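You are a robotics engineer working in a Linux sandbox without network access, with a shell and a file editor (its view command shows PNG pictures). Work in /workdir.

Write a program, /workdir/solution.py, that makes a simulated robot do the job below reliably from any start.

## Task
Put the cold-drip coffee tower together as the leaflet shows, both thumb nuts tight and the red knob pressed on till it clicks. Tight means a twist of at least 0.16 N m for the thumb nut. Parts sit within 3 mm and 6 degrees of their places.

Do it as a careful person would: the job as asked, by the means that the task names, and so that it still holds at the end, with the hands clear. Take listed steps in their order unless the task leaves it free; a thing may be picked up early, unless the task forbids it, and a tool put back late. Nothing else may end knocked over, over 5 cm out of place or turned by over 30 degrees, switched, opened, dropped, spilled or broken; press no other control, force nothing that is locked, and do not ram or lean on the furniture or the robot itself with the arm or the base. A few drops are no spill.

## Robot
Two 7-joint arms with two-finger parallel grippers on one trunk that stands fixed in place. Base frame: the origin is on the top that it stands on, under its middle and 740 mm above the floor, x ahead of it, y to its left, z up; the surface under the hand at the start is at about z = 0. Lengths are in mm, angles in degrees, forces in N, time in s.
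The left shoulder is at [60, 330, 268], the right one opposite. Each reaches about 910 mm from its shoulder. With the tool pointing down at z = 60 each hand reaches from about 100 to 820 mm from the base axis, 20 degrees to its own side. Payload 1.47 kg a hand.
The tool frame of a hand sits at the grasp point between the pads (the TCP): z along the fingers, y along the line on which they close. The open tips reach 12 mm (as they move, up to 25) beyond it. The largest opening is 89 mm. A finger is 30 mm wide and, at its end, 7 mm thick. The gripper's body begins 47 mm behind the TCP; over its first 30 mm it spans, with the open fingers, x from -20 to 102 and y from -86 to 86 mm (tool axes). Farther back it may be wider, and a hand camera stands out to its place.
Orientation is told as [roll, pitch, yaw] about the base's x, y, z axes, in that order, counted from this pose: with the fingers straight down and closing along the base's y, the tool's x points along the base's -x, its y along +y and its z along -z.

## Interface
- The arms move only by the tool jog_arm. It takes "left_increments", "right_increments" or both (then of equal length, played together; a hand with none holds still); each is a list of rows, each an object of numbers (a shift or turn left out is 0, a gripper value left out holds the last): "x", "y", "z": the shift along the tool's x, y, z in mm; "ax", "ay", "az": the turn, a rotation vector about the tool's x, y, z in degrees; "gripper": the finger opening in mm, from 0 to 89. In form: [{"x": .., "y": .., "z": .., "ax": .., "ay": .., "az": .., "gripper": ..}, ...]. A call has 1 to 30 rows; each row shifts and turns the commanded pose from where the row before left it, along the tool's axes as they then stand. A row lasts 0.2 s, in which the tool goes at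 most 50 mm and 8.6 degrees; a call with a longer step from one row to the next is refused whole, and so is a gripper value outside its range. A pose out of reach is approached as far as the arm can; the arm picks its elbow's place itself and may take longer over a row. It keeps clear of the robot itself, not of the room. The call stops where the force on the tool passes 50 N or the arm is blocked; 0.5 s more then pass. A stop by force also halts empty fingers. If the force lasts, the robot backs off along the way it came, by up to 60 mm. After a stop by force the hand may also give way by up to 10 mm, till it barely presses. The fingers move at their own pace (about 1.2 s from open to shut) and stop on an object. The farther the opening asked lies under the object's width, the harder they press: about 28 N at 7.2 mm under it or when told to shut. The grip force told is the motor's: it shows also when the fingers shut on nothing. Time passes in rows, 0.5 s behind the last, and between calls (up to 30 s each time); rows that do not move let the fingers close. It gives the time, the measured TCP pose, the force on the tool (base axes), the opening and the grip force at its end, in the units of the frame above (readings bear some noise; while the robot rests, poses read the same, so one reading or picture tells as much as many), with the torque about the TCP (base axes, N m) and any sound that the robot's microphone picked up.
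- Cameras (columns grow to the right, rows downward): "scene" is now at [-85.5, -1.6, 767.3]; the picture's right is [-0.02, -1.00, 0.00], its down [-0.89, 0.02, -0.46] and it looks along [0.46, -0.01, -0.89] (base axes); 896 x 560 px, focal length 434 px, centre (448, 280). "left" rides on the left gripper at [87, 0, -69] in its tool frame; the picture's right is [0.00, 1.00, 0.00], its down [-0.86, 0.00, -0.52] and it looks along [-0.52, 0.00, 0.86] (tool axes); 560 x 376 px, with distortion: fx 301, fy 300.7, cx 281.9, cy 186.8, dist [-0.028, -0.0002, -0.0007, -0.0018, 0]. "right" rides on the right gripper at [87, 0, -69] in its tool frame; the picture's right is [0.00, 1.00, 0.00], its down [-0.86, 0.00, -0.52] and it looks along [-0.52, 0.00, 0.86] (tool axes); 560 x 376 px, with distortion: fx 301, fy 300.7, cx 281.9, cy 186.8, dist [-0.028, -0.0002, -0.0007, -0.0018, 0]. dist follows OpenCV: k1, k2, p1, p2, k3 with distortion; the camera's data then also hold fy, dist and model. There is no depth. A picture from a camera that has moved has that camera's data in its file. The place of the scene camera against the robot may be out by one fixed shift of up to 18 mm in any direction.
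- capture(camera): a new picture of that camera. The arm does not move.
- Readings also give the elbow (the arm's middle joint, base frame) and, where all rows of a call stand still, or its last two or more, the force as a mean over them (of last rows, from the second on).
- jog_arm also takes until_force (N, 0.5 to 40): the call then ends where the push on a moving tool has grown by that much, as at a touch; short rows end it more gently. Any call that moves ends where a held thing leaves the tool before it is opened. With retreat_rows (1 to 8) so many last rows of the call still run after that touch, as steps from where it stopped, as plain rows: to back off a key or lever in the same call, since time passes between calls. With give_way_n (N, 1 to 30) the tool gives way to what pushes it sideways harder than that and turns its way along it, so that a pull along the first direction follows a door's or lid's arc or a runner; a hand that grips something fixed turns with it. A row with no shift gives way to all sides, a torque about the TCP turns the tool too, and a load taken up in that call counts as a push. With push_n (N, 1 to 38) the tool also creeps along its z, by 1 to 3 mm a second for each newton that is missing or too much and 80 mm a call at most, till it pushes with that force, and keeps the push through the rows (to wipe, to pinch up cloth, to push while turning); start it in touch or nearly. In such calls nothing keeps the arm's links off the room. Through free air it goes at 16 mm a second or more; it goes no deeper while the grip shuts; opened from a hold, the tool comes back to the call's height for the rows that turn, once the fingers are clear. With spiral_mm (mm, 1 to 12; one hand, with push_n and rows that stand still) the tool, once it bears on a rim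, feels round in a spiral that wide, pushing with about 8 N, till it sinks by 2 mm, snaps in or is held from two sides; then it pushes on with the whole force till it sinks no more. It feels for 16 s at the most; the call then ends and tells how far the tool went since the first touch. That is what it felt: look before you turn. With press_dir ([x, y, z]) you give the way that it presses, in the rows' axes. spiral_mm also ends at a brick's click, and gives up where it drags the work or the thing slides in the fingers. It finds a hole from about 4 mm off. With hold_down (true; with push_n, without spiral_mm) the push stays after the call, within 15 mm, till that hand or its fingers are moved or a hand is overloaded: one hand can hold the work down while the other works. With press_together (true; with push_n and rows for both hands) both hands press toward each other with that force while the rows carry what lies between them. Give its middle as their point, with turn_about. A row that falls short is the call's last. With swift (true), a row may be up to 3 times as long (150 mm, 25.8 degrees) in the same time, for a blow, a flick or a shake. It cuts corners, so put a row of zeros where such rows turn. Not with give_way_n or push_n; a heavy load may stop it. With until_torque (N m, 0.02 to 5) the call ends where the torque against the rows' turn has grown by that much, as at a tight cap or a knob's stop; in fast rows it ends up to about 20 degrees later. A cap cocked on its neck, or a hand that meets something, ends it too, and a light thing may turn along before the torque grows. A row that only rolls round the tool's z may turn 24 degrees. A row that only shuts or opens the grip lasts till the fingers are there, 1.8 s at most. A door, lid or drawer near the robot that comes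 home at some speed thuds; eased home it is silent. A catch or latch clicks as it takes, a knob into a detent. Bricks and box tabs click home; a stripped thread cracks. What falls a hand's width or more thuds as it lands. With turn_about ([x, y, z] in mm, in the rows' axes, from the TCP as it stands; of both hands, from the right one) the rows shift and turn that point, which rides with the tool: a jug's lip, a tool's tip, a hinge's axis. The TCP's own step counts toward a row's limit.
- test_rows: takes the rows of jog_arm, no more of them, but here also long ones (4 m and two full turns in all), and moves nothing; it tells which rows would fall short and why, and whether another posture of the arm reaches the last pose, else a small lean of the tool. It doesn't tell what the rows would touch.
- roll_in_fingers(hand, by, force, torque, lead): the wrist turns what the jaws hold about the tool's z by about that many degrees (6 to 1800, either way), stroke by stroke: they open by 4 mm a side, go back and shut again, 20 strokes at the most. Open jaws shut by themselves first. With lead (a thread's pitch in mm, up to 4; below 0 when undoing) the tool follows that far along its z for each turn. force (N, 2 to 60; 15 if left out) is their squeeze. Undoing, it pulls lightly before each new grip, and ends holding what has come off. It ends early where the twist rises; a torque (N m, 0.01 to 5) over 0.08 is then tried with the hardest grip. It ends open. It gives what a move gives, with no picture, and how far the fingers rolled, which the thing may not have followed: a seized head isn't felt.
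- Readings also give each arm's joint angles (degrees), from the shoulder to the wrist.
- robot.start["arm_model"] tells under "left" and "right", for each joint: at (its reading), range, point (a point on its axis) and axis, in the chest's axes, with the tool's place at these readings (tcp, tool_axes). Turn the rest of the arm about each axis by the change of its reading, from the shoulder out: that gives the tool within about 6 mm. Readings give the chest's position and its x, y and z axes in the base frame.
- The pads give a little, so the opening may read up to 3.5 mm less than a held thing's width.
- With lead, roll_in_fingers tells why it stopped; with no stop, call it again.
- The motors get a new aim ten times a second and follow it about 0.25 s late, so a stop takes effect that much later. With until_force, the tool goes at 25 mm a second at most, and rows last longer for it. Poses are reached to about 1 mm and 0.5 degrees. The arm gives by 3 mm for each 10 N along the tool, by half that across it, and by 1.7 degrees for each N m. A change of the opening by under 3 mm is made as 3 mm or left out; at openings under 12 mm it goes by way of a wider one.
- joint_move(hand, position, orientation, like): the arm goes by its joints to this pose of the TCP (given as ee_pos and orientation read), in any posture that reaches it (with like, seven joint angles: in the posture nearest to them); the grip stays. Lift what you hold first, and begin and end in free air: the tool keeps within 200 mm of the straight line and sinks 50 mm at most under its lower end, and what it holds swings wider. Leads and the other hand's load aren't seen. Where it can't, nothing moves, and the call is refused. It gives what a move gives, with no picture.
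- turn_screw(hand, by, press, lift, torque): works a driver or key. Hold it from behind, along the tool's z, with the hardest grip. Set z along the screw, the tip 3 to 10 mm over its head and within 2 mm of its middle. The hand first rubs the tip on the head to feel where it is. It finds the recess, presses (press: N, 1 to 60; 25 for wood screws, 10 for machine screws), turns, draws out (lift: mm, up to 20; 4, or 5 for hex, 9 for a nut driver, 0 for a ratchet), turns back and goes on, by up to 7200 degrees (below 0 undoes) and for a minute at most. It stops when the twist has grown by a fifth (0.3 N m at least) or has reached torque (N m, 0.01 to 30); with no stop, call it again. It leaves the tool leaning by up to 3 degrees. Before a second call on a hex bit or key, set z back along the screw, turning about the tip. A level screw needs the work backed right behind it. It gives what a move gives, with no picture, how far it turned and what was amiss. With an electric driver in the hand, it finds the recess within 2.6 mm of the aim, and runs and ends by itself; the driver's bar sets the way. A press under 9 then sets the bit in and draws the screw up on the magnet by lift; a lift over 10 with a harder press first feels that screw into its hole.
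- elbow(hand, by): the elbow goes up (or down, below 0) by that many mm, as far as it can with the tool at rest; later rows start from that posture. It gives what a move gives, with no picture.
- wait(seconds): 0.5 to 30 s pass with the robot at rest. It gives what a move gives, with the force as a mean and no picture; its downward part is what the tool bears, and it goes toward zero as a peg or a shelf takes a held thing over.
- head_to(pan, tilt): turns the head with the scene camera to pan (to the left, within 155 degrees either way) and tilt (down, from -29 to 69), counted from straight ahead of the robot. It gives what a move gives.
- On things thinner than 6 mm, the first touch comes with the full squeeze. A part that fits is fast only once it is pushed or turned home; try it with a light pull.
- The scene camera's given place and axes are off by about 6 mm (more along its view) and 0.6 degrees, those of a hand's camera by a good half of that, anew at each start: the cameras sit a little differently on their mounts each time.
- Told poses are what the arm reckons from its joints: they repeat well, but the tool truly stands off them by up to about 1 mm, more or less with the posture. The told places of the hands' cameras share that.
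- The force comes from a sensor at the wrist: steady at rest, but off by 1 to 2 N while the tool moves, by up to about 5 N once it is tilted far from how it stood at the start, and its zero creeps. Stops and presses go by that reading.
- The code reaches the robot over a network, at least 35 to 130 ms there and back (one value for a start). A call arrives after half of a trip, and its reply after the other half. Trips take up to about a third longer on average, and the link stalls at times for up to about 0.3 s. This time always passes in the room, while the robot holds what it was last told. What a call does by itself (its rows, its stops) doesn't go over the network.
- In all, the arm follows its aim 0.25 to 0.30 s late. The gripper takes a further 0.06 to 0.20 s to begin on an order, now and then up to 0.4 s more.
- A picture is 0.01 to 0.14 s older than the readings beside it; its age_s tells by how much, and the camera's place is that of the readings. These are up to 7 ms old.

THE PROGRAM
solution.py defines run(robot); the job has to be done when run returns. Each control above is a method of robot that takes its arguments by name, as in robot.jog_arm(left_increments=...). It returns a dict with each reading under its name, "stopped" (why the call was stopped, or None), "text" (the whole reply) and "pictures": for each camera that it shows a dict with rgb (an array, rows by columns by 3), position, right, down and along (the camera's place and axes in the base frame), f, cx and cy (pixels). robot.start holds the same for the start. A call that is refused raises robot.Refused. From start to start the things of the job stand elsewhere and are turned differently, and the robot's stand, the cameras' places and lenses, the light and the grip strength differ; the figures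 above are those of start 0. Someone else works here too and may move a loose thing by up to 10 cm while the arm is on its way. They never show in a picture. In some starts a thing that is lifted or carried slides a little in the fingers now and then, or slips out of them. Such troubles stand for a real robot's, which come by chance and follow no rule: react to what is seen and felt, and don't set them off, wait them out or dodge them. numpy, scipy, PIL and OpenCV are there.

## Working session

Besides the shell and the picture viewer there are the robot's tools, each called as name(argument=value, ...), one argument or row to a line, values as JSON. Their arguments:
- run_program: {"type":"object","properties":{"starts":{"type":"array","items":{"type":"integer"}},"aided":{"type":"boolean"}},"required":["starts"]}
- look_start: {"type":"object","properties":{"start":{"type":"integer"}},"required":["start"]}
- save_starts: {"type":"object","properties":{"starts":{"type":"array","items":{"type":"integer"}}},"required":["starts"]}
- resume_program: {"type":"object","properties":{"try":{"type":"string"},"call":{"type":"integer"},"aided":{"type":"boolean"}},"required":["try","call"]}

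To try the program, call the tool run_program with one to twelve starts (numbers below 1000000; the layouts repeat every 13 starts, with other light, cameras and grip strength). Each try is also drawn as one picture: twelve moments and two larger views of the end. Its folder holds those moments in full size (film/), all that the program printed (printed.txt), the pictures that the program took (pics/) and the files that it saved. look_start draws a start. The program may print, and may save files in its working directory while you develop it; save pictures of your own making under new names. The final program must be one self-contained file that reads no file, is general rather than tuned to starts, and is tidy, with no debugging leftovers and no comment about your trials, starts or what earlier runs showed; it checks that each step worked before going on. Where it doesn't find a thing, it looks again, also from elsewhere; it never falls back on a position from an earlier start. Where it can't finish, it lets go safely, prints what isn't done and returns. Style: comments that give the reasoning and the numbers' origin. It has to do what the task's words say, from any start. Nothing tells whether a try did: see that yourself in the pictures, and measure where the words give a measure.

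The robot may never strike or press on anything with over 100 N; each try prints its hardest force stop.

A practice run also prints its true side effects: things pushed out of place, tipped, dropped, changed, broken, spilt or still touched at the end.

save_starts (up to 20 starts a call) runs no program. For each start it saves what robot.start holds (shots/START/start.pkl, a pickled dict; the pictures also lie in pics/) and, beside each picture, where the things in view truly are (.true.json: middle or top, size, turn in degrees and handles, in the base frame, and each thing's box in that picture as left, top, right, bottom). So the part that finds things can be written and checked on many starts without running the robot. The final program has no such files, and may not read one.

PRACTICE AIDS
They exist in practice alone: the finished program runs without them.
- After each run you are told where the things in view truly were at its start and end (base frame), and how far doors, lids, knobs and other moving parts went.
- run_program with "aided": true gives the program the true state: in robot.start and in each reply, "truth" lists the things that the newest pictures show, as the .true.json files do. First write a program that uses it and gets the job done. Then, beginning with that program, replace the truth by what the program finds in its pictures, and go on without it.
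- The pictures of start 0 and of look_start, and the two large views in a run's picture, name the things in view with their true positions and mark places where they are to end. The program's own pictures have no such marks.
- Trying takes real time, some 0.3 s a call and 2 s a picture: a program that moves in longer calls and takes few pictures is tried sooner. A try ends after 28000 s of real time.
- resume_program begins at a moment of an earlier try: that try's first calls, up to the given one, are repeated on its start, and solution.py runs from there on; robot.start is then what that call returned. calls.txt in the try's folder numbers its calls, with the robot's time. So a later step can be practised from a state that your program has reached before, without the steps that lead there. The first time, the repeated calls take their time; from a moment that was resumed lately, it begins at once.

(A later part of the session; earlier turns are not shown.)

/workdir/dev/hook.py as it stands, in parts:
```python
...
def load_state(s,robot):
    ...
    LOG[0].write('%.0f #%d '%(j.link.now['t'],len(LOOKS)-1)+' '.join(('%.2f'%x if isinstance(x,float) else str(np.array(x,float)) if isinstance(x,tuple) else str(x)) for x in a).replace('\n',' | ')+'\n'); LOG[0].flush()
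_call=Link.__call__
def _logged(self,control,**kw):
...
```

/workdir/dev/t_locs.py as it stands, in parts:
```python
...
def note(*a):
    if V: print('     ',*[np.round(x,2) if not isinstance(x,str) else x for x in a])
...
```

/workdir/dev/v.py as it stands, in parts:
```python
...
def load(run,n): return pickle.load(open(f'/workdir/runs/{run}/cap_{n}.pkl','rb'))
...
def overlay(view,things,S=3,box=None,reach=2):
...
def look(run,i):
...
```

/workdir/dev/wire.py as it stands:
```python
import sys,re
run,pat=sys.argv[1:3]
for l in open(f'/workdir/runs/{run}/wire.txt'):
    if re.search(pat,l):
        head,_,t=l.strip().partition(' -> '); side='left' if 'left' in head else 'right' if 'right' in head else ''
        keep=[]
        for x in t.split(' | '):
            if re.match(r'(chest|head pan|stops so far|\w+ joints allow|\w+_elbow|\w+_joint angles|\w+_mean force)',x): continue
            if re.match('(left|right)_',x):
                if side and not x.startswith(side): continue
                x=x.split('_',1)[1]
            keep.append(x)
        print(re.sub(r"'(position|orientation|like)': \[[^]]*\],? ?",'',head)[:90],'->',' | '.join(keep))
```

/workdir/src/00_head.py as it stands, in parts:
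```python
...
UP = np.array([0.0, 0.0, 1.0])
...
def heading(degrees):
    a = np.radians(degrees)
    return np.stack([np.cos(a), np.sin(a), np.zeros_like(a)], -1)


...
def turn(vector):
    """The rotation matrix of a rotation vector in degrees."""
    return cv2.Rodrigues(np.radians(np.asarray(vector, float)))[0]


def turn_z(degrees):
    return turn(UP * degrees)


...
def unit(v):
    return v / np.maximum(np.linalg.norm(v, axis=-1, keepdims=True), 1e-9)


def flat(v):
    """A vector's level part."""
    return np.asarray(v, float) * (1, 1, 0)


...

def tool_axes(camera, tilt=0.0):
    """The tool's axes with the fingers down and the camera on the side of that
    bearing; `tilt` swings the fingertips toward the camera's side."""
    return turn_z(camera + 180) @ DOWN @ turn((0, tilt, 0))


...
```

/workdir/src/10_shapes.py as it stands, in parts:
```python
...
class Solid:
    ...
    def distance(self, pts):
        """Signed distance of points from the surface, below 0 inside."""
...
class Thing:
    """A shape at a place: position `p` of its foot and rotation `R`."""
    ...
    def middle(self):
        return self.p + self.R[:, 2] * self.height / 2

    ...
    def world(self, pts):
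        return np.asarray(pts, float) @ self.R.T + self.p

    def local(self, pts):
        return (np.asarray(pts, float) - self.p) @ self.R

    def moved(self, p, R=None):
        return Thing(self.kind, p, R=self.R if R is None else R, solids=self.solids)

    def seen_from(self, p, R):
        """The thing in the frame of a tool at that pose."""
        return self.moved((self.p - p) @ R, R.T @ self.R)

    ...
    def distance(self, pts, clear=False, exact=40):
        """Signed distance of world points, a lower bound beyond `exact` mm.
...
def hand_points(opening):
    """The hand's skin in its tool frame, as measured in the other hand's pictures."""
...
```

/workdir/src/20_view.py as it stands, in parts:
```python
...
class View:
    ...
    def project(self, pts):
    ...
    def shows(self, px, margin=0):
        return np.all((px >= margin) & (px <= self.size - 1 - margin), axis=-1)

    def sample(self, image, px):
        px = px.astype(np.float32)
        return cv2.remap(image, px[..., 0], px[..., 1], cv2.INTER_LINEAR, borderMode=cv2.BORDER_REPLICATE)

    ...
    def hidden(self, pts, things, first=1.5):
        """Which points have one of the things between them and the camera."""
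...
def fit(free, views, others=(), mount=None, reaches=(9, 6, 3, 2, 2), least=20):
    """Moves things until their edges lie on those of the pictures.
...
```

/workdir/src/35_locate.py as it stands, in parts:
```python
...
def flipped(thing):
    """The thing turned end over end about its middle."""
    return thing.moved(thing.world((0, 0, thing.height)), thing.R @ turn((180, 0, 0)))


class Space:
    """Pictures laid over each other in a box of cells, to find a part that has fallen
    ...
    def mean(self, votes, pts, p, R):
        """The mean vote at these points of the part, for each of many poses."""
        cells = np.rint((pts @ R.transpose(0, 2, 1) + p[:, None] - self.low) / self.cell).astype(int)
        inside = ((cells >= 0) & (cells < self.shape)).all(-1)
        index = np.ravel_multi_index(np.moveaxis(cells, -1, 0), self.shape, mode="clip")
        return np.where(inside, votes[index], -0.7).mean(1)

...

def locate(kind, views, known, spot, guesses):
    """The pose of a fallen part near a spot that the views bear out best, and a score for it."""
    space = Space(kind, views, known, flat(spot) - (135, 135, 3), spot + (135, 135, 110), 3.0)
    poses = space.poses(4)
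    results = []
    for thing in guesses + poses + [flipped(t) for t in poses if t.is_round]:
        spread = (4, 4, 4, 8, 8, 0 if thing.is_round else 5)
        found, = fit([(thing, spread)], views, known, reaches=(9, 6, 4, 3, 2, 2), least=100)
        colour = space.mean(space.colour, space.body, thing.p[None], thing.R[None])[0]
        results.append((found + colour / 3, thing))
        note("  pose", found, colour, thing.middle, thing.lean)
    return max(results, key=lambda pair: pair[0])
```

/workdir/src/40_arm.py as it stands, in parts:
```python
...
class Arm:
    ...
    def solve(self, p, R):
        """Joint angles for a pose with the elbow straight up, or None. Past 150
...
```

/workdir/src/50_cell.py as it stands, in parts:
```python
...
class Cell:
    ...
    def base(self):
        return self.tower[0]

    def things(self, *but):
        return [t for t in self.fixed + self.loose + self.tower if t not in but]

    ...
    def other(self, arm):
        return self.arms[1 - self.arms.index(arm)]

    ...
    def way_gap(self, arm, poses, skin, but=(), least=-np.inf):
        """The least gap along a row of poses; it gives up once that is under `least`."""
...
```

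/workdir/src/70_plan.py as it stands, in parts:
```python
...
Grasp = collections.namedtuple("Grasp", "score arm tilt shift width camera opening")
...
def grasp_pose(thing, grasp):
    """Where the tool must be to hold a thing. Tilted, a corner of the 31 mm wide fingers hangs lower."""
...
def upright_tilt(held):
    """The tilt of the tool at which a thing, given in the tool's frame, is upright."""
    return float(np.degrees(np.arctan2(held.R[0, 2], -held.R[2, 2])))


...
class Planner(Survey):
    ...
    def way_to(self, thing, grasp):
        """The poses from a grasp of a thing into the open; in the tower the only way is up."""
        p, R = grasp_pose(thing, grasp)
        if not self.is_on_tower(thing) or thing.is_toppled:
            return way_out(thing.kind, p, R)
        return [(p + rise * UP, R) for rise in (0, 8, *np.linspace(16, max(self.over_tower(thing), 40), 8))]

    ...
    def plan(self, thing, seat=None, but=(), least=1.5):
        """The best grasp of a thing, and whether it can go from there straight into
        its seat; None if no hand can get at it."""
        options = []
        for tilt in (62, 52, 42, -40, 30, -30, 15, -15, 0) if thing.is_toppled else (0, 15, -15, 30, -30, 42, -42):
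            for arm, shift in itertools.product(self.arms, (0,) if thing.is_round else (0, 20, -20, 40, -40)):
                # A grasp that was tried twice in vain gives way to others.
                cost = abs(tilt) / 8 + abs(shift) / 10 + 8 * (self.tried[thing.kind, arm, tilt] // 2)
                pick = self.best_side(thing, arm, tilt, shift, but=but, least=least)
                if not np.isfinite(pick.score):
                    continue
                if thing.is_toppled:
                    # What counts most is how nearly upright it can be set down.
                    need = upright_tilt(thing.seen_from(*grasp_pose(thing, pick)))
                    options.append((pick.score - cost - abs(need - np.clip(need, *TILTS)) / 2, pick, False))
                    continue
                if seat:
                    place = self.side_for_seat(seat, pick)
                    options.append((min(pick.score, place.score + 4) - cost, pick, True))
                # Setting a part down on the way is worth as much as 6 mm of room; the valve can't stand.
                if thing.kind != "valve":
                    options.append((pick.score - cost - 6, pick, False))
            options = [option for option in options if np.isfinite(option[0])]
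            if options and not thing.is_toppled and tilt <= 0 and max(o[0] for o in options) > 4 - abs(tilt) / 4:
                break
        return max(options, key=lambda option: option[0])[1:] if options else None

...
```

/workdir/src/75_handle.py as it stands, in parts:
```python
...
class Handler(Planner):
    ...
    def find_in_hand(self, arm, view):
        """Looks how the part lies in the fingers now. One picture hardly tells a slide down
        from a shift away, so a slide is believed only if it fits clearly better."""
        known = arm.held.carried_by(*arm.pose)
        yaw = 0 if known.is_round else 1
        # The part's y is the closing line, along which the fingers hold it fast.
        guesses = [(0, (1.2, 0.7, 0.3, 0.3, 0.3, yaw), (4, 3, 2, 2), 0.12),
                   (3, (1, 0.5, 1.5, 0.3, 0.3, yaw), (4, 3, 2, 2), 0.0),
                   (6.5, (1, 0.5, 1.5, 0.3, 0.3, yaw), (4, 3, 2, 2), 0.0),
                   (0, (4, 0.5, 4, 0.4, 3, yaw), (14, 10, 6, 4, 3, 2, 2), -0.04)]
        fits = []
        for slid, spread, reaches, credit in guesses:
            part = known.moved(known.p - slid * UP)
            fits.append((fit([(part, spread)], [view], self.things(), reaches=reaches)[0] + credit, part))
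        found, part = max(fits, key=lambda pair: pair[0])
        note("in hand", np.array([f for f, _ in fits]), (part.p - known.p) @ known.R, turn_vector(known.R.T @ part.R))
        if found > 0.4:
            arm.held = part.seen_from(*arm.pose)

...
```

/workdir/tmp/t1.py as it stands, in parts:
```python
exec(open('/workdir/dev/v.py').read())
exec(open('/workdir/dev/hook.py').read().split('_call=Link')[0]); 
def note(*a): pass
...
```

View /workdir/tmp/a.png

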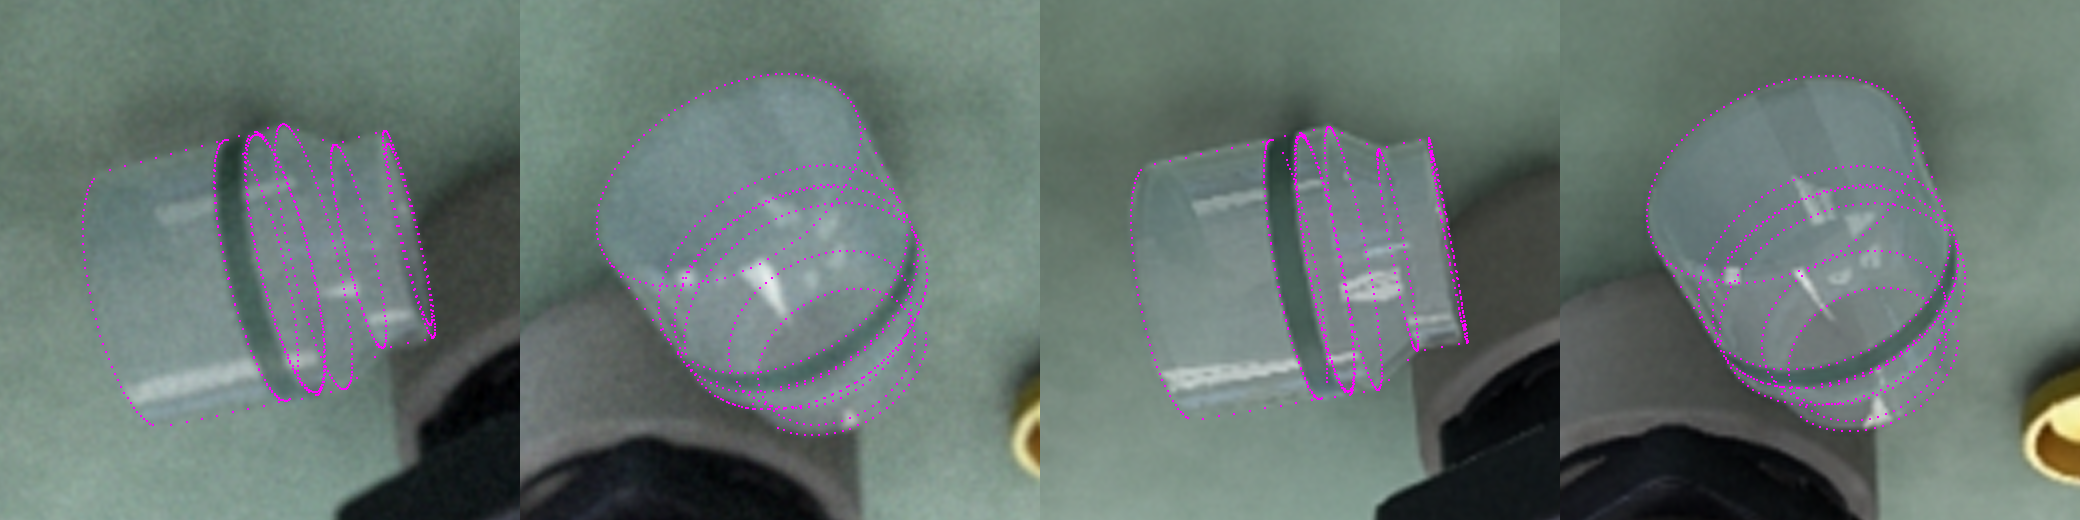

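```bash
cd /workdir; python3 - <<'E'
import re
f='src/35_locate.py'; s=open(f).read()
i=s.index('def locate(')
s=s[:i]+'''def resting(thing, known):
    """The ways in which a round part could rest where it is: upright and on its head,
    on whatever is under it, and on its side, pointing every 24 degrees."""
    plumb = flat(thing.middle) + np.arange(thing.middle[2], 0, -0.2)[:, None] * UP
    floor = plumb[np.min([other.distance(plumb) for other in known], axis=0) < 0, 2].max(initial=0)
    upright = Thing(thing.kind, flat(thing.middle) + floor * UP)
    turns = [turn_z(way) @ turn((0, 90, 0)) for way in range(0, 360, 24)]
    return [upright, flipped(upright)], [thing.moved(thing.middle - R[:, 2] * thing.height / 2, R) for R in turns]


def locate(kind, views, known, spot, guesses):
    """The pose of a fallen part near a spot that the views bear out best, and a score for it."""
    space = Space(kind, views, known, flat(spot) - (135, 135, 3), spot + (135, 135, 110), 3.0)

    def judged(things, spread=(4, 4, 4, 8, 8), credit=0.0):
        for thing in things:
            free = [(thing, spread + (0 if thing.is_round else 5,))]
            found, = fit(free, views, known, reaches=(9, 6, 4, 2, 2), least=100)
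            colour = space.mean(space.colour, space.body, thing.p[None], thing.R[None])[0]
            note("  pose", found, colour, thing.middle, thing.lean)
            yield found + colour / 3 + credit, thing

    poses = space.poses(3)
    best = max(judged(poses + [flipped(t) for t in poses if t.is_round]), key=first)
    results = [best, *judged(guesses)]
    if best[1].is_round:
        level, lying = resting(best[1], known)
        # A pose that is free to lean and rise fits some edges by chance, hence the credit.
        results += [*judged(level, (4, 4, 0.3, 0.2, 0.2), 0.05), *judged(lying)]
    return max(results, key=first)
'''
open(f,'w').write(s)
f='src/00_head.py'; s=open(f).read()
s=s.replace('''def tool_axes(''','''def first(row):
    return row[0]


def tool_axes(''')
open(f,'w').write(s)
for f in ('src/70_plan.py','src/75_handle.py'):
    s=open(f).read(); s=s.replace('key=lambda pair: pair[0]','key=first').replace('key=lambda option: option[0]','key=first'); open(f,'w').write(s)
E
grep -n 'first' src/*.py | head -20; (V=1 timeout 550 python3 dev/t_locs.py 0 1 2 3 4 5 6 17 > tmp/l1.txt &  V=1 timeout 550 python3 dev/t_locs.py 8 9 11 12 14 > tmp/l2.txt; wait); grep -v pose tmp/l1.txt tmp/l2.txt; grep -E 'pose.* (0|180|179)\.[0-9]+$|true' tmp/l2.txt
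```

```text
src/00_head.py:62:def first(row):
src/20_view.py:107:    def hidden(self, pts, things, first=1.5):
src/20_view.py:109:        steps = first + np.r_[np.arange(0, 20, 1.5), np.arange(20, 260, 4.0)]
src/35_locate.py:85:            # The first of the 24 steps from each pose is none.
src/35_locate.py:122:    best = max(judged(poses + [flipped(t) for t in poses if t.is_round]), key=first)
src/35_locate.py:128:    return max(results, key=first)
src/50_cell.py:87:        # Every fourth posture first: most ways that fail do so for a long stretch.
src/60_survey.py:5:# Large and plain things come first: once found, they can't be taken for others.
src/70_plan.py:163:        return max(options, key=first)[1:] if options else None
src/70_plan.py:182:        """Places on the table with room for a part, the best first."""
src/75_handle.py:104:        found, part = max(fits, key=first)
src/80_build.py:127:        """The arm that is out already first, else the one that reaches the spot with more ease."""
tmp/l1.txt:0 156 33 funnel 0.99 [312.73 -88.6    8.38] lean 0 az 54 | true ([312.0, -89.0, 9.0], 0, -104.0) 11s
tmp/l1.txt:1 156 41 cylinder 0.63 [230.35 235.96  26.06] lean 81 az -159 | true ([231.0, 236.0, 25.0], 80, 98.0) 24s
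tmp/l1.txt:2 156 50 cylinder 0.57 [249.06 239.18  25.25] lean 80 az -119 | true ([250.0, 239.0, 25.0], 80, 137.0) 25s
tmp/l1.txt:3 156 66 carafe 0.53 [247.52 278.75  32.58] lean 1 az 13 | true ([248.0, 279.0, 31.0], 0, 151.0) 35s
tmp/l1.txt:4 156 75 filter 0.66 [103.29  58.94  31.13] lean 65 az -151 | true ([104.0, 59.0, 30.0], 65, 135.0) 10s
tmp/l1.txt:5 158 31 carafe 0.19 [248.67 -16.79 144.39] lean 152 az -77 | true ([82.0, 29.0, 29.0], 90, 153.0) 70s
tmp/l1.txt:6 158 50 carafe 0.40 [81.5  33.18 28.39] lean 95 az -121 | true ([82.0, 32.0, 28.0], 90, 154.0) 43s
tmp/l2.txt:8 161 96 nut 0.97 [365.83 149.96  31.17] lean 0 az 60 | true ([365.0, 150.0, 32.0], 180, 49.0) 14s
tmp/l2.txt:9 161 107 nut 0.95 [147.56 232.93   8.89] lean 0 az 29 | true ([147.0, 233.0, 9.0], 0, -125.0) 7s
tmp/l2.txt:11 161 123 nut 0.95 [365.48 150.27  30.35] lean 2 az 42 | true ([365.0, 150.0, 32.0], 180, 49.0) 13s
tmp/l2.txt:12 161 134 nut 0.93 [147.75 232.86   8.9 ] lean 0 az -55 | true ([147.0, 233.0, 9.0], 0, -125.0) 7s
tmp/l2.txt:14 161 150 nut 0.96 [365.8  150.02  31.19] lean 0 az 67 | true ([365.0, 150.0, 32.0], 180, 49.0) 13s
        pose 0.66 0.77 [365.83 149.96  31.17] 0.01
        pose 0.57 0.67 [364.94 150.15  31.42] 179.99
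8 161 96 nut 0.97 [365.83 149.96  31.17] lean 0 az 60 | true ([365.0, 150.0, 32.0], 180, 49.0) 14s
        pose 0.66 0.7 [147.56 232.93   8.89] 0.0
        pose 0.64 0.62 [147.79 234.76   8.9 ] 180.0
9 161 107 nut 0.95 [147.56 232.93   8.89] lean 0 az 29 | true ([147.0, 233.0, 9.0], 0, -125.0) 7s
        pose 0.7 0.69 [365.49 150.27  32.15] 179.0
        pose 0.62 0.7 [365.83 150.09  31.15] 0.0
        pose 0.58 0.7 [365.08 150.58  31.37] 180.0
11 161 123 nut 0.95 [365.48 150.27  30.35] lean 2 az 42 | true ([365.0, 150.0, 32.0], 180, 49.0) 13s
        pose 0.64 0.74 [147.75 232.86   8.9 ] 0.0
        pose 0.65 0.53 [148.01 234.66   8.88] 180.0
12 161 134 nut 0.93 [147.75 232.86   8.9 ] lean 0 az -55 | true ([147.0, 233.0, 9.0], 0, -125.0) 7s
        pose 0.68 0.7 [365.8  150.02  31.19] 0.0
        pose 0.5 0.66 [364.97 150.17  31.39] 180.0
14 161 150 nut 0.96 [365.8  150.02  31.19] lean 0 az 67 | true ([365.0, 150.0, 32.0], 180, 49.0) 13s
```

```bash
cd /workdir; cat > tmp/t2.py <<'E'
exec(open('/workdir/dev/v.py').read())
rows=[]
for ks,p,fl in ((range(92,97),(365.0,150.1,22.4),1),(range(119,124),(365.0,150.1,22.4),1),(range(103,108),(147.5,232.9,0),0)):
    row=[]
    for k in ks:
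        v=look('018_start161',k).view; t=Thing('nut',p); t=flipped(t) if fl else t
        c=v.project(t.middle); b=[int(x) for x in np.r_[c-25,c+25]]
        row.append(cv2.resize(overlay(v,[t] if k%2 else [],6,b),(300,300)) if v.shows(c,26) else np.zeros((300,300,3),np.uint8))
    rows.append(np.hstack(row))
cv2.imwrite('/workdir/tmp/a.png',np.vstack(rows))
E
python3 tmp/t2.py
```

```text
(no output)
```

View /workdir/tmp/a.png

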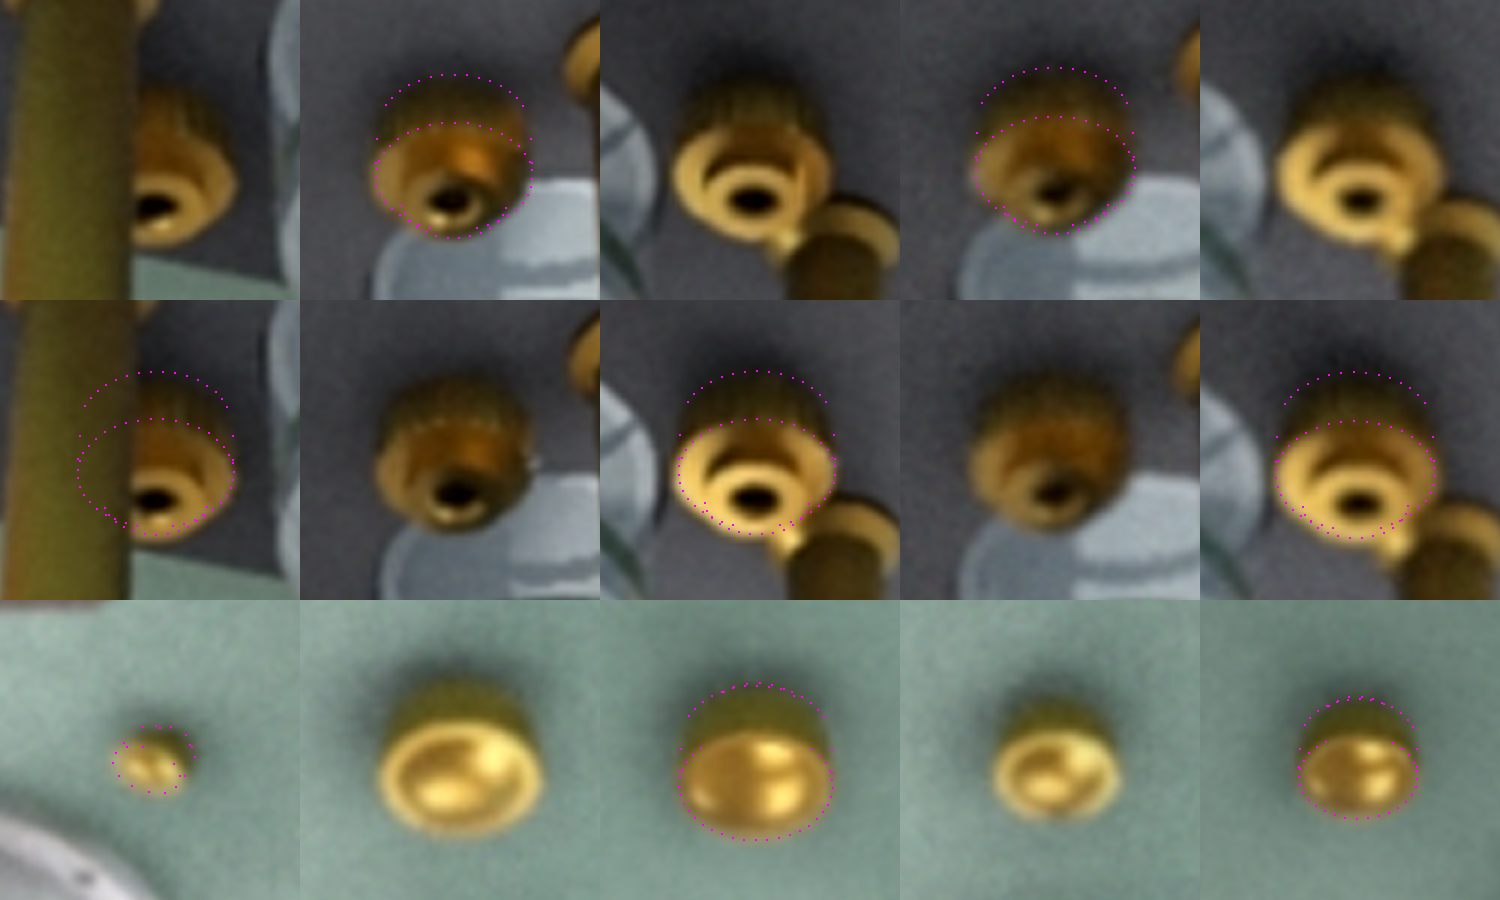

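```bash
cd /workdir; python3 - <<'E'
f='src/35_locate.py'; s=open(f).read()
s=s.replace('''def locate(''','''def hollow(thing, views, known):
    """Nut and knob look nearly alike from both ends, but for the blind hole in the foot.
    Above 0 if the foot is dark in its middle, below 0 if not, and 0 if no view shows it."""
    spots = thing.world(np.vstack([np.zeros(3), 5.5 * heading(np.arange(0, 360, 45))]))
    dark = []
    for view in views:
        px = view.project(spots)
        if unit(thing.p - view.eye) @ thing.R[:, 2] > 0.4 and view.shows(px).all() and not view.hidden(spots[:1], known)[0]:
            light = view.sample(view.tint[..., 2], px[None])[0]
            dark.append(np.median(light[1:]) - light[0])
    # The hole is darker than the face round it by 0.6 in log brightness, and a dome by none.
    return float(np.clip(np.mean(dark) - 0.25, -0.15, 0.15)) if dark else 0.0


def locate(''')
s=s.replace('''reaches=(9, 6, 4, 2, 2), least=100)''','''reaches=(9, 6, 4, 3, 2, 2), least=100)
            if kind in ("nut", "knob"):
                found += hollow(thing, views, known) - hollow(flipped(thing), views, known)''')
s=s.replace('''    return max(results, key=first)
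''','''    # The best may not have come to rest in its fit yet.
    best = max(results, key=first)
    return max(best, *judged([best[1].moved(best[1].p)]), key=first)
''')
open(f,'w').write(s)
f='src/20_view.py'; s=open(f).read()
s=s.replace('def hidden(self, pts, things, first=1.5):','def hidden(self, pts, things):').replace('steps = first + np.r_','steps = 1.5 + np.r_')
open(f,'w').write(s)
E
grep -n 'hidden(' src/*.py | cut -c1-150;  (V=1 timeout 550 python3 dev/t_locs.py 6 7 15 16 > tmp/l1.txt &  V=1 timeout 550 python3 dev/t_locs.py 8 9 10 11 12 13 14 > tmp/l2.txt; wait); grep -v pose tmp/l1.txt; grep -E 'pose.* (0|180|179)\.[0-9]+$|true' tmp/l2.txt
```

```text
src/20_view.py:107:    def hidden(self, pts, things):
src/20_view.py:176:    keep[keep] = ~view.hidden(thing.world(pts[keep] + 0.3 * away[keep]), others + [thing])
src/35_locate.py:116:        if unit(thing.p - view.eye) @ thing.R[:, 2] > 0.4 and view.shows(px).all() and not view.hidden(spots[:1], known)[0]:
src/60_survey.py:64:        views = [v for v in views if v.shows(v.project(top), 10) and not v.hidden(top[None], self.things(thing))[0]]
6 158 50 carafe 0.54 [81.37 31.32 28.69] lean 91 az -117 | true ([82.0, 32.0, 28.0], 90, 154.0) 62s
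7 161 91 nut 0.92 [365.1  150.26  32.91] lean 164 az 3 | true ([365.0, 150.0, 32.0], 180, 49.0) 15s
15 165 33 lid 0.83 [ 603.22 -194.09    7.1 ] lean 0 az 32 | true ([602.0, -194.0, 8.0], 0, -159.0) 14s
        pose 0.53 0.77 [365.81 149.97  31.11] 0.01
        pose 0.7 0.67 [364.91 150.19  31.36] 179.99
8 161 96 nut 1.10 [365.27 150.17  32.16] lean 178 az 109 | true ([365.0, 150.0, 32.0], 180, 49.0) 17s
        pose 0.8 0.7 [147.55 232.92   8.89] 0.0
        pose 0.5 0.62 [147.8  234.73   8.9 ] 180.0
        pose 0.78 0.7 [147.53 232.99   8.82] 0.54
9 161 107 nut 1.09 [147.55 232.92   8.89] lean 0 az 16 | true ([147.0, 233.0, 9.0], 0, -125.0) 9s
        pose 0.38 0.64 [365.9  150.37  31.27] 0.0
        pose 0.68 0.53 [364.89 149.84  31.27] 180.0
10 161 118 nut 0.98 [366.32 149.6   33.16] lean 45 az 168 | true ([365.0, 150.0, 32.0], 180, 49.0) 12s
        pose 0.86 0.69 [365.47 150.3   32.14] 179.21
        pose 0.49 0.7 [365.81 150.09  31.14] 0.0
        pose 0.74 0.7 [365.09 150.55  31.36] 180.0
        pose 0.86 0.73 [365.44 150.36  32.11] 179.26
11 161 123 nut 1.11 [365.44 150.36  32.11] lean 179 az 38 | true ([365.0, 150.0, 32.0], 180, 49.0) 16s
        pose 0.78 0.74 [147.78 232.86   8.89] 0.0
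        pose 0.49 0.53 [148.   234.69   8.88] 180.0
        pose 0.84 0.62 [147.98 234.75   6.77] 0.98
12 161 134 nut 1.08 [147.78 232.86   8.89] lean 0 az -54 | true ([147.0, 233.0, 9.0], 0, -125.0) 9s
        pose 0.3 0.66 [364.93 150.5   31.1 ] 0.0
        pose 0.58 0.62 [364.24 150.04  31.11] 180.0
13 161 145 nut 1.02 [364.92 149.69  31.42] lean 47 az 105 | true ([365.0, 150.0, 32.0], 180, 49.0) 12s
        pose 0.54 0.7 [365.82 150.03  31.16] 0.0
        pose 0.65 0.66 [364.93 150.19  31.37] 180.0
        pose 0.82 0.74 [365.56 149.98  32.61] 179.14
14 161 150 nut 1.06 [365.56 149.98  32.61] lean 179 az -21 | true ([365.0, 150.0, 32.0], 180, 49.0) 18s
```

```bash
cd /workdir; grep -A2 -E 'plan knob' runs/017_start143/log.txt; cat > tmp/t3.py <<'E'
exec(open('/workdir/dev/v.py').read())
exec(open('/workdir/dev/hook.py').read().split('_call=Link')[0]); 
def note(*a): print(*a)
s=pickle.load(open(glob.glob('/workdir/runs/018_start161/state_07t2*')[0],'rb')); j=load_state(s,None)
for t in j.loose:
    if t.kind=='nut': print(t.p,t.lean,j.base.local(t.middle))
nut=[t for t in j.loose if t.kind=='nut'][-1]
f=flipped(Thing('nut',(365.2,150.2,22.4))); j.loose[j.loose.index(nut)]=f
for tilt in (62,52,42,30,-30,-40):
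  for arm in j.arms:
    best=[]
    for cam in range(0,360,10):
        g=Grasp(0,arm,tilt,0,24,cam,28); w=j.way_to(f,g); q=arm.solve(*w[0])
        if q is None: continue
        sk=w[0][0]+hand_points(28)@w[0][1].T
        d=min((t.distance(sk).min(),t.kind) for t in j.things(f)); best.append((round(d[0],1),d[1],cam,round(j.way_gap(arm,w,hand_points(28),[f]),1)))
    print(tilt,arm.side,sorted(best)[::-1][:3])
E
python3 tmp/t3.py
```

```text
1185 #113 plan knob left [  0.   0.  20. 320.  40.] 9.31 True
1192 #115 hover 1.00 [274.28 144.42  -0.11] 0.00
1202 #116 held 0.45 [-1.22  0.09 29.2 ] 19.70
[146.53 232.49  -0.01] 0.0015805529448345448 [ 49.47 192.49   8.89]
[366.22 152.66  40.81] 160.20771262637618 [-38.73 -23.94  32.44]
62 left [(np.float64(-4.9), 'carafe', 60, -4.9), (np.float64(-5.4), 'carafe', 190, -5.5), (np.float64(-5.7), 'carafe', 50, -5.7)]
62 right [(np.float64(-2.2), 'base', 160, -2.2), (np.float64(-3.2), 'carafe', 170, -inf), (np.float64(-3.4), 'base', 150, -3.4)]
52 left [(np.float64(-5.6), 'base', 90, -5.8), (np.float64(-5.8), 'base', 80, -5.8), (np.float64(-6.3), 'base', 100, -6.4)]
52 right [(np.float64(-3.6), 'base', 160, -4.4), (np.float64(-5.5), 'carafe', 170, -inf), (np.float64(-5.6), 'base', 90, -5.8)]
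42 left [(np.float64(-6.7), 'base', 90, -6.7), (np.float64(-7.3), 'carafe', 50, -7.3), (np.float64(-7.4), 'base', 100, -7.4)]
42 right [(np.float64(-5.7), 'carafe', 160, -5.7), (np.float64(-5.7), 'base', 130, -5.8), (np.float64(-6.2), 'base', 140, -6.2)]
30 left [(np.float64(-7.2), 'carafe', 100, -7.9), (np.float64(-7.6), 'base', 110, -7.7), (np.float64(-7.9), 'carafe', 250, -25.2)]
30 right [(np.float64(-7.2), 'carafe', 140, -7.2), (np.float64(-7.2), 'carafe', 100, -7.2), (np.float64(-7.2), 'base', 120, -7.2)]
-30 left [(np.float64(-7.2), 'carafe', 320, -7.2), (np.float64(-7.2), 'carafe', 280, -7.8), (np.float64(-7.2), 'base', 300, -7.2)]
-30 right [(np.float64(-7.2), 'carafe', 320, -7.2), (np.float64(-7.2), 'carafe', 280, -7.2), (np.float64(-7.2), 'base', 300, -7.2)]
-40 left [(np.float64(-5.7), 'base', 310, -5.7), (np.float64(-6.2), 'base', 320, -6.2), (np.float64(-6.3), 'carafe', 340, -6.2)]
-40 right [(np.float64(-5.7), 'base', 310, -5.7), (np.float64(-6.2), 'base', 320, -6.2), (np.float64(-6.3), 'carafe', 340, -6.2)]
```

```bash
cd /workdir; cat > tmp/t3.py <<'E'
exec(open('/workdir/dev/v.py').read())
exec(open('/workdir/dev/hook.py').read().split('_call=Link')[0]); 
def note(*a): print(*a)
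s=pickle.load(open(glob.glob('/workdir/runs/018_start158/state_00t1*')[0],'rb')); j=load_state(s,None)
t=Thing('carafe',(0,0,0),R=turn_z(-117)@turn((0,91,0))); t.p=np.array([81.4,31.3,28.7])-t.middle; j.loose.append(t)
for least in (1.5,0):
    p=j.plan(t,least=least); print(p and (p[0].arm.side,p[0][2:],p[0].score,upright_tilt(t.seen_from(*grasp_pose(t,p[0])))))
E
python3 tmp/t3.py; ls runs/018_start158/*.pkl | grep state; ls runs/018_start161/*.pkl | grep state; python3 - <<'E'
exec(open('/workdir/dev/v.py').read())
o=look('017_start143',115); t=[t for t in o.loose if t.kind=='knob'][0]; print(hollow(flipped(t),[o.view],[]))
E
```

```text
('left', (0, 0, 58, np.float64(-117.0), 78), 6.313647708775031, 91.0)
('left', (0, 0, 58, np.float64(-117.0), 78), 6.313647708775031, 91.0)
runs/018_start158/state_00_call86.pkl
runs/018_start158/state_00t1_call106.pkl
runs/018_start161/state_00_call75.pkl
runs/018_start161/state_00t1_call134.pkl
runs/018_start161/state_00t1_call87.pkl
runs/018_start161/state_01_call173.pkl
runs/018_start161/state_01_call199.pkl
runs/018_start161/state_02_call235.pkl
runs/018_start161/state_03_call267.pkl
runs/018_start161/state_04_call299.pkl
runs/018_start161/state_05_call330.pkl
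runs/018_start161/state_06_call359.pkl
runs/018_start161/state_07_call389.pkl
runs/018_start161/state_07t1_call411.pkl
runs/018_start161/state_07t2_call464.pkl
runs/018_start161/state_07t3_call520.pkl
runs/018_start161/state_07t4_call583.pkl
runs/018_start161/state_07t5_call639.pkl
-0.15000000596046448
```

```bash
cd /workdir; grep -v -E ' found | refined ' runs/012_start133/log.txt | sed -n '14,40p' | cut -c1-170; python3 dev/wire.py 012_start133 't: (22[0-9]|33[0-9]|34[0-2])\.' | cut -c1-260; python3 dev/wire.py 015_start131 't: 6(5[2-9]|60)\.' | cut -c1-260
```

```text
167 #27 down True 4.35 [0.13 0.35 4.35] [-1.1 -0.3  0.3] [-0.02 -0.06  0.  ]
169 #28 in hand 0.57 [-0.02  0.02 -0.01] [-0.03 -0.01 -0.  ]
169 #28 tower 0.57 [501.15  70.09   0.  ] 55.07
177 #28   line 3 [-0.06  0.05  0.83] 0.00
178 #28 down True 4.17 [-0.17  0.38  4.17] [-0.6 -0.2  0.4] [-0.03  0.   -0.01]
181 #29 in hand 0.57 [ 0.01  0.01 -0.02] [-0.02  0.   -0.  ]
181 #29 tower 0.58 [501.22  70.2    0.  ] 55.07
187 #29   line 2 [-0.06  0.16 -0.09] 0.00
189 #29 down True 4.99 [-0.08  0.19  4.99] [-0.9 -0.3  0.4] [-0.04 -0.01  0.  ]
191 #30 in hand 0.56 [-0.    0.07  0.  ] [-0.05 -0.   -0.  ]
191 #30 tower 0.54 [501.08  70.18   0.  ] 55.08
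196 #30   line 1 [-0.1   0.11 -0.59] 0.00
198 #30 down True 0.09 [0.43 0.9  0.09] [-0.4 -0.1  0.8] [ 0.03 -0.06  0.  ]
204 #31 tower 0.67 [501.33  70.11  -0.  ] 54.78
204 #31 check 0.60 [ 0.22  0.43 16.16]
204 #31 plan funnel right [ 0.  0. 50. 68.] 8.77 True
212 #33 hover 0.92 [ 625.15 -135.96   -0.1 ] -0.00
222 #34 held 0.70 [-0.37 -0.28 32.6 ] 47.20
227 #34 TROUBLE the funnel slipped out of the fingers
250 #40 valve [0.10785965621471405, 0.36134374141693115]
250 #40 plan funnel right [ 0.  0. 40. 68.] 8.89 True
273 #42 hover 0.93 [ 622.6  -139.83   -0.12] -0.00
283 #43 held 0.76 [-0.21 -0.26 32.48] 48.00
285 #43 place [ 0.  0. 20. 60.] 4.56
291 #44 in hand 0.92 [-0.26  0.1   0.17] [-0.01  0.15  0.  ]
291 #44 tower 0.66 [501.3   69.91  -0.  ] 54.94
301 #45 in hand 0.93 [-0.06  0.01  0.11] [-0.    0.08  0.  ]
jog_arm {'right_increments': 1} -> t: 221.1 | ee_pos: [625.2, -136.1, 32.3] | orientation: [0.0, -0.3, -129.9] | force: [-0.4, -0.1, 0.7] | wrist_torque: [0.01, -0.04, 0.0] | grip_width: 47.2 | gripper_force: 23.5
wait {'seconds': 0.5} -> t: 222.2 | ee_pos: [268.2, 427.0, 539.8] | orientation: [-0.2, 0.1, -155.1] | force: [0.2, -0.2, -0.2] | wrist_torque: [0.03, 0.03, -0.01] | grip_width: 88.8 | gripper_force: 0.1 | ee_pos: [625.2, -136.1, 32.3] | orientation: [0.0, -0.
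jog_arm {'right_increments': 8} -> t: 224.8 | ee_pos: [625.6, -136.3, 115.0] | orientation: [0.0, -0.3, -129.9] | force: [-0.4, 0.2, 0.3] | wrist_torque: [-0.04, -0.06, 0.0] | grip_width: 37.9 | gripper_force: 0.1 | stopped in row 8 (right hand): the held thin
jog_arm {'right_increments': 1} -> t: 226.3 | ee_pos: [625.6, -136.2, 114.9] | orientation: [0.0, -0.3, -129.9] | force: [-0.2, 0.1, 0.0] | wrist_torque: [-0.01, -0.03, 0.0] | grip_width: 68.0 | gripper_force: 0.0
jog_arm {'right_increments': 2} -> t: 227.3 | ee_pos: [625.6, -136.3, 114.9] | orientation: [0.0, -0.3, -129.9] | force: [-0.3, 0.0, 0.1] | wrist_torque: [0.0, -0.04, 0.0] | grip_width: 68.0 | gripper_force: 0.1
jog_arm {'right_increments': 3} -> t: 228.8 | ee_pos: [625.4, -135.3, 165.3] | orientation: [0.0, -0.2, -129.9] | force: [-0.2, -0.2, 0.2] | wrist_torque: [0.03, -0.03, 0.01] | grip_width: 68.0 | gripper_force: 0.0
jog_arm {'right_increments': 19, 'until_force': 4.0} -> t: 331.2 | ee_pos: [265.6, -24.0, 23.9] | orientation: [0.1, 0.2, 177.3] | force: [-0.2, 0.0, 0.2] | wrist_torque: [0.0, -0.04, 0.0] | grip_width: 78.0 | gripper_force: 0.1
jog_arm {'right_increments': 1} -> t: 332.7 | ee_pos: [265.6, -24.0, 24.0] | orientation: [0.1, 0.2, 177.3] | force: [-0.1, -0.1, 0.2] | wrist_torque: [0.03, -0.04, 0.01] | grip_width: 58.0 | gripper_force: 24.9
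wait {'seconds': 0.5} -> t: 333.8 | ee_pos: [268.3, 426.8, 540.0] | orientation: [-0.1, 0.0, -155.2] | force: [0.1, -0.3, -0.2] | wrist_torque: [0.04, 0.01, 0.0] | grip_width: 88.8 | gripper_force: 0.1 | ee_pos: [265.6, -24.0, 24.0] | orientation: [0.1, 0.2, 1
jog_arm {'right_increments': 8} -> t: 336.4 | ee_pos: [265.3, -24.3, 107.0] | orientation: [0.1, 0.1, 177.3] | force: [0.2, 0.0, -0.2] | wrist_torque: [0.0, 0.02, 0.01] | grip_width: 58.0 | gripper_force: 25.0
jog_arm {'right_increments': 3} -> t: 338.0 | ee_pos: [265.9, -23.7, 157.0] | orientation: [0.1, 0.2, 177.3] | force: [0.0, -0.1, 0.0] | wrist_torque: [0.01, -0.01, 0.0] | grip_width: 58.0 | gripper_force: 25.2
joint_move {'hand': 'right', } -> t: 339.5 | ee_pos: [387.0, 50.9, 245.5] | orientation: [-0.8, 0.0, -153.7] | force: [-0.1, 0.0, -0.3] | wrist_torque: [-0.01, -0.03, 0.0] | grip_width: 58.0 | gripper_force: 25.2
joint_move {'hand': 'right', } -> t: 341.0 | ee_pos: [501.3, 69.8, 307.5] | orientation: [0.0, 0.4, -124.9] | force: [-0.1, -0.2, -0.4] | wrist_torque: [0.03, -0.02, 0.0] | grip_width: 58.0 | gripper_force: 25.1
jog_arm {'right_increments': 3} -> t: 342.2 | ee_pos: [501.2, 69.6, 257.2] | orientation: [0.1, 0.4, -125.0] | force: [-0.1, 0.0, 0.0] | wrist_torque: [0.0, -0.02, 0.01] | grip_width: 48.0 | gripper_force: 0.0 | stopped in row 3 (right hand): the held thing le
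jog_arm {'left_increments': 1} -> t: 652.5 | ee_pos: [212.5, 52.1, 31.8] | orientation: [-0.1, -0.1, 120.0] | force: [-0.5, -0.1, 1.2] | wrist_torque: [0.02, -0.06, 0.02] | grip_width: 45.2 | gripper_force: 23.8
wait {'seconds': 0.5} -> t: 653.6 | ee_pos: [212.6, 52.1, 31.8] | orientation: [-0.1, -0.1, 120.0] | force: [-0.3, -0.2, 1.0] | wrist_torque: [0.03, -0.04, 0.02] | grip_width: 45.2 | gripper_force: 24.2 | ee_pos: [208.7, -506.3, 540.3] | orientation: [0.1, -0.
jog_arm {'left_increments': 8} -> t: 656.1 | ee_pos: [212.8, 51.8, 114.9] | orientation: [-0.1, -0.1, 120.0] | force: [0.0, 0.1, 0.0] | wrist_torque: [-0.01, -0.01, 0.0] | grip_width: 45.2 | gripper_force: 24.4
jog_arm {'left_increments': 3} -> t: 657.5 | ee_pos: [212.7, 52.1, 164.8] | orientation: [-0.1, -0.1, 120.0] | force: [0.1, 0.1, 0.3] | wrist_torque: [-0.02, 0.01, 0.0] | grip_width: 45.2 | gripper_force: 24.0
joint_move {'hand': 'left', } -> t: 659.5 | ee_pos: [332.6, -3.0, 317.2] | orientation: [-0.3, -0.2, 129.8] | force: [-0.2, 0.1, 0.7] | wrist_torque: [-0.02, -0.04, 0.01] | grip_width: 35.6 | gripper_force: 0.0 | heard: thud | stopped (left hand): the held thi
```

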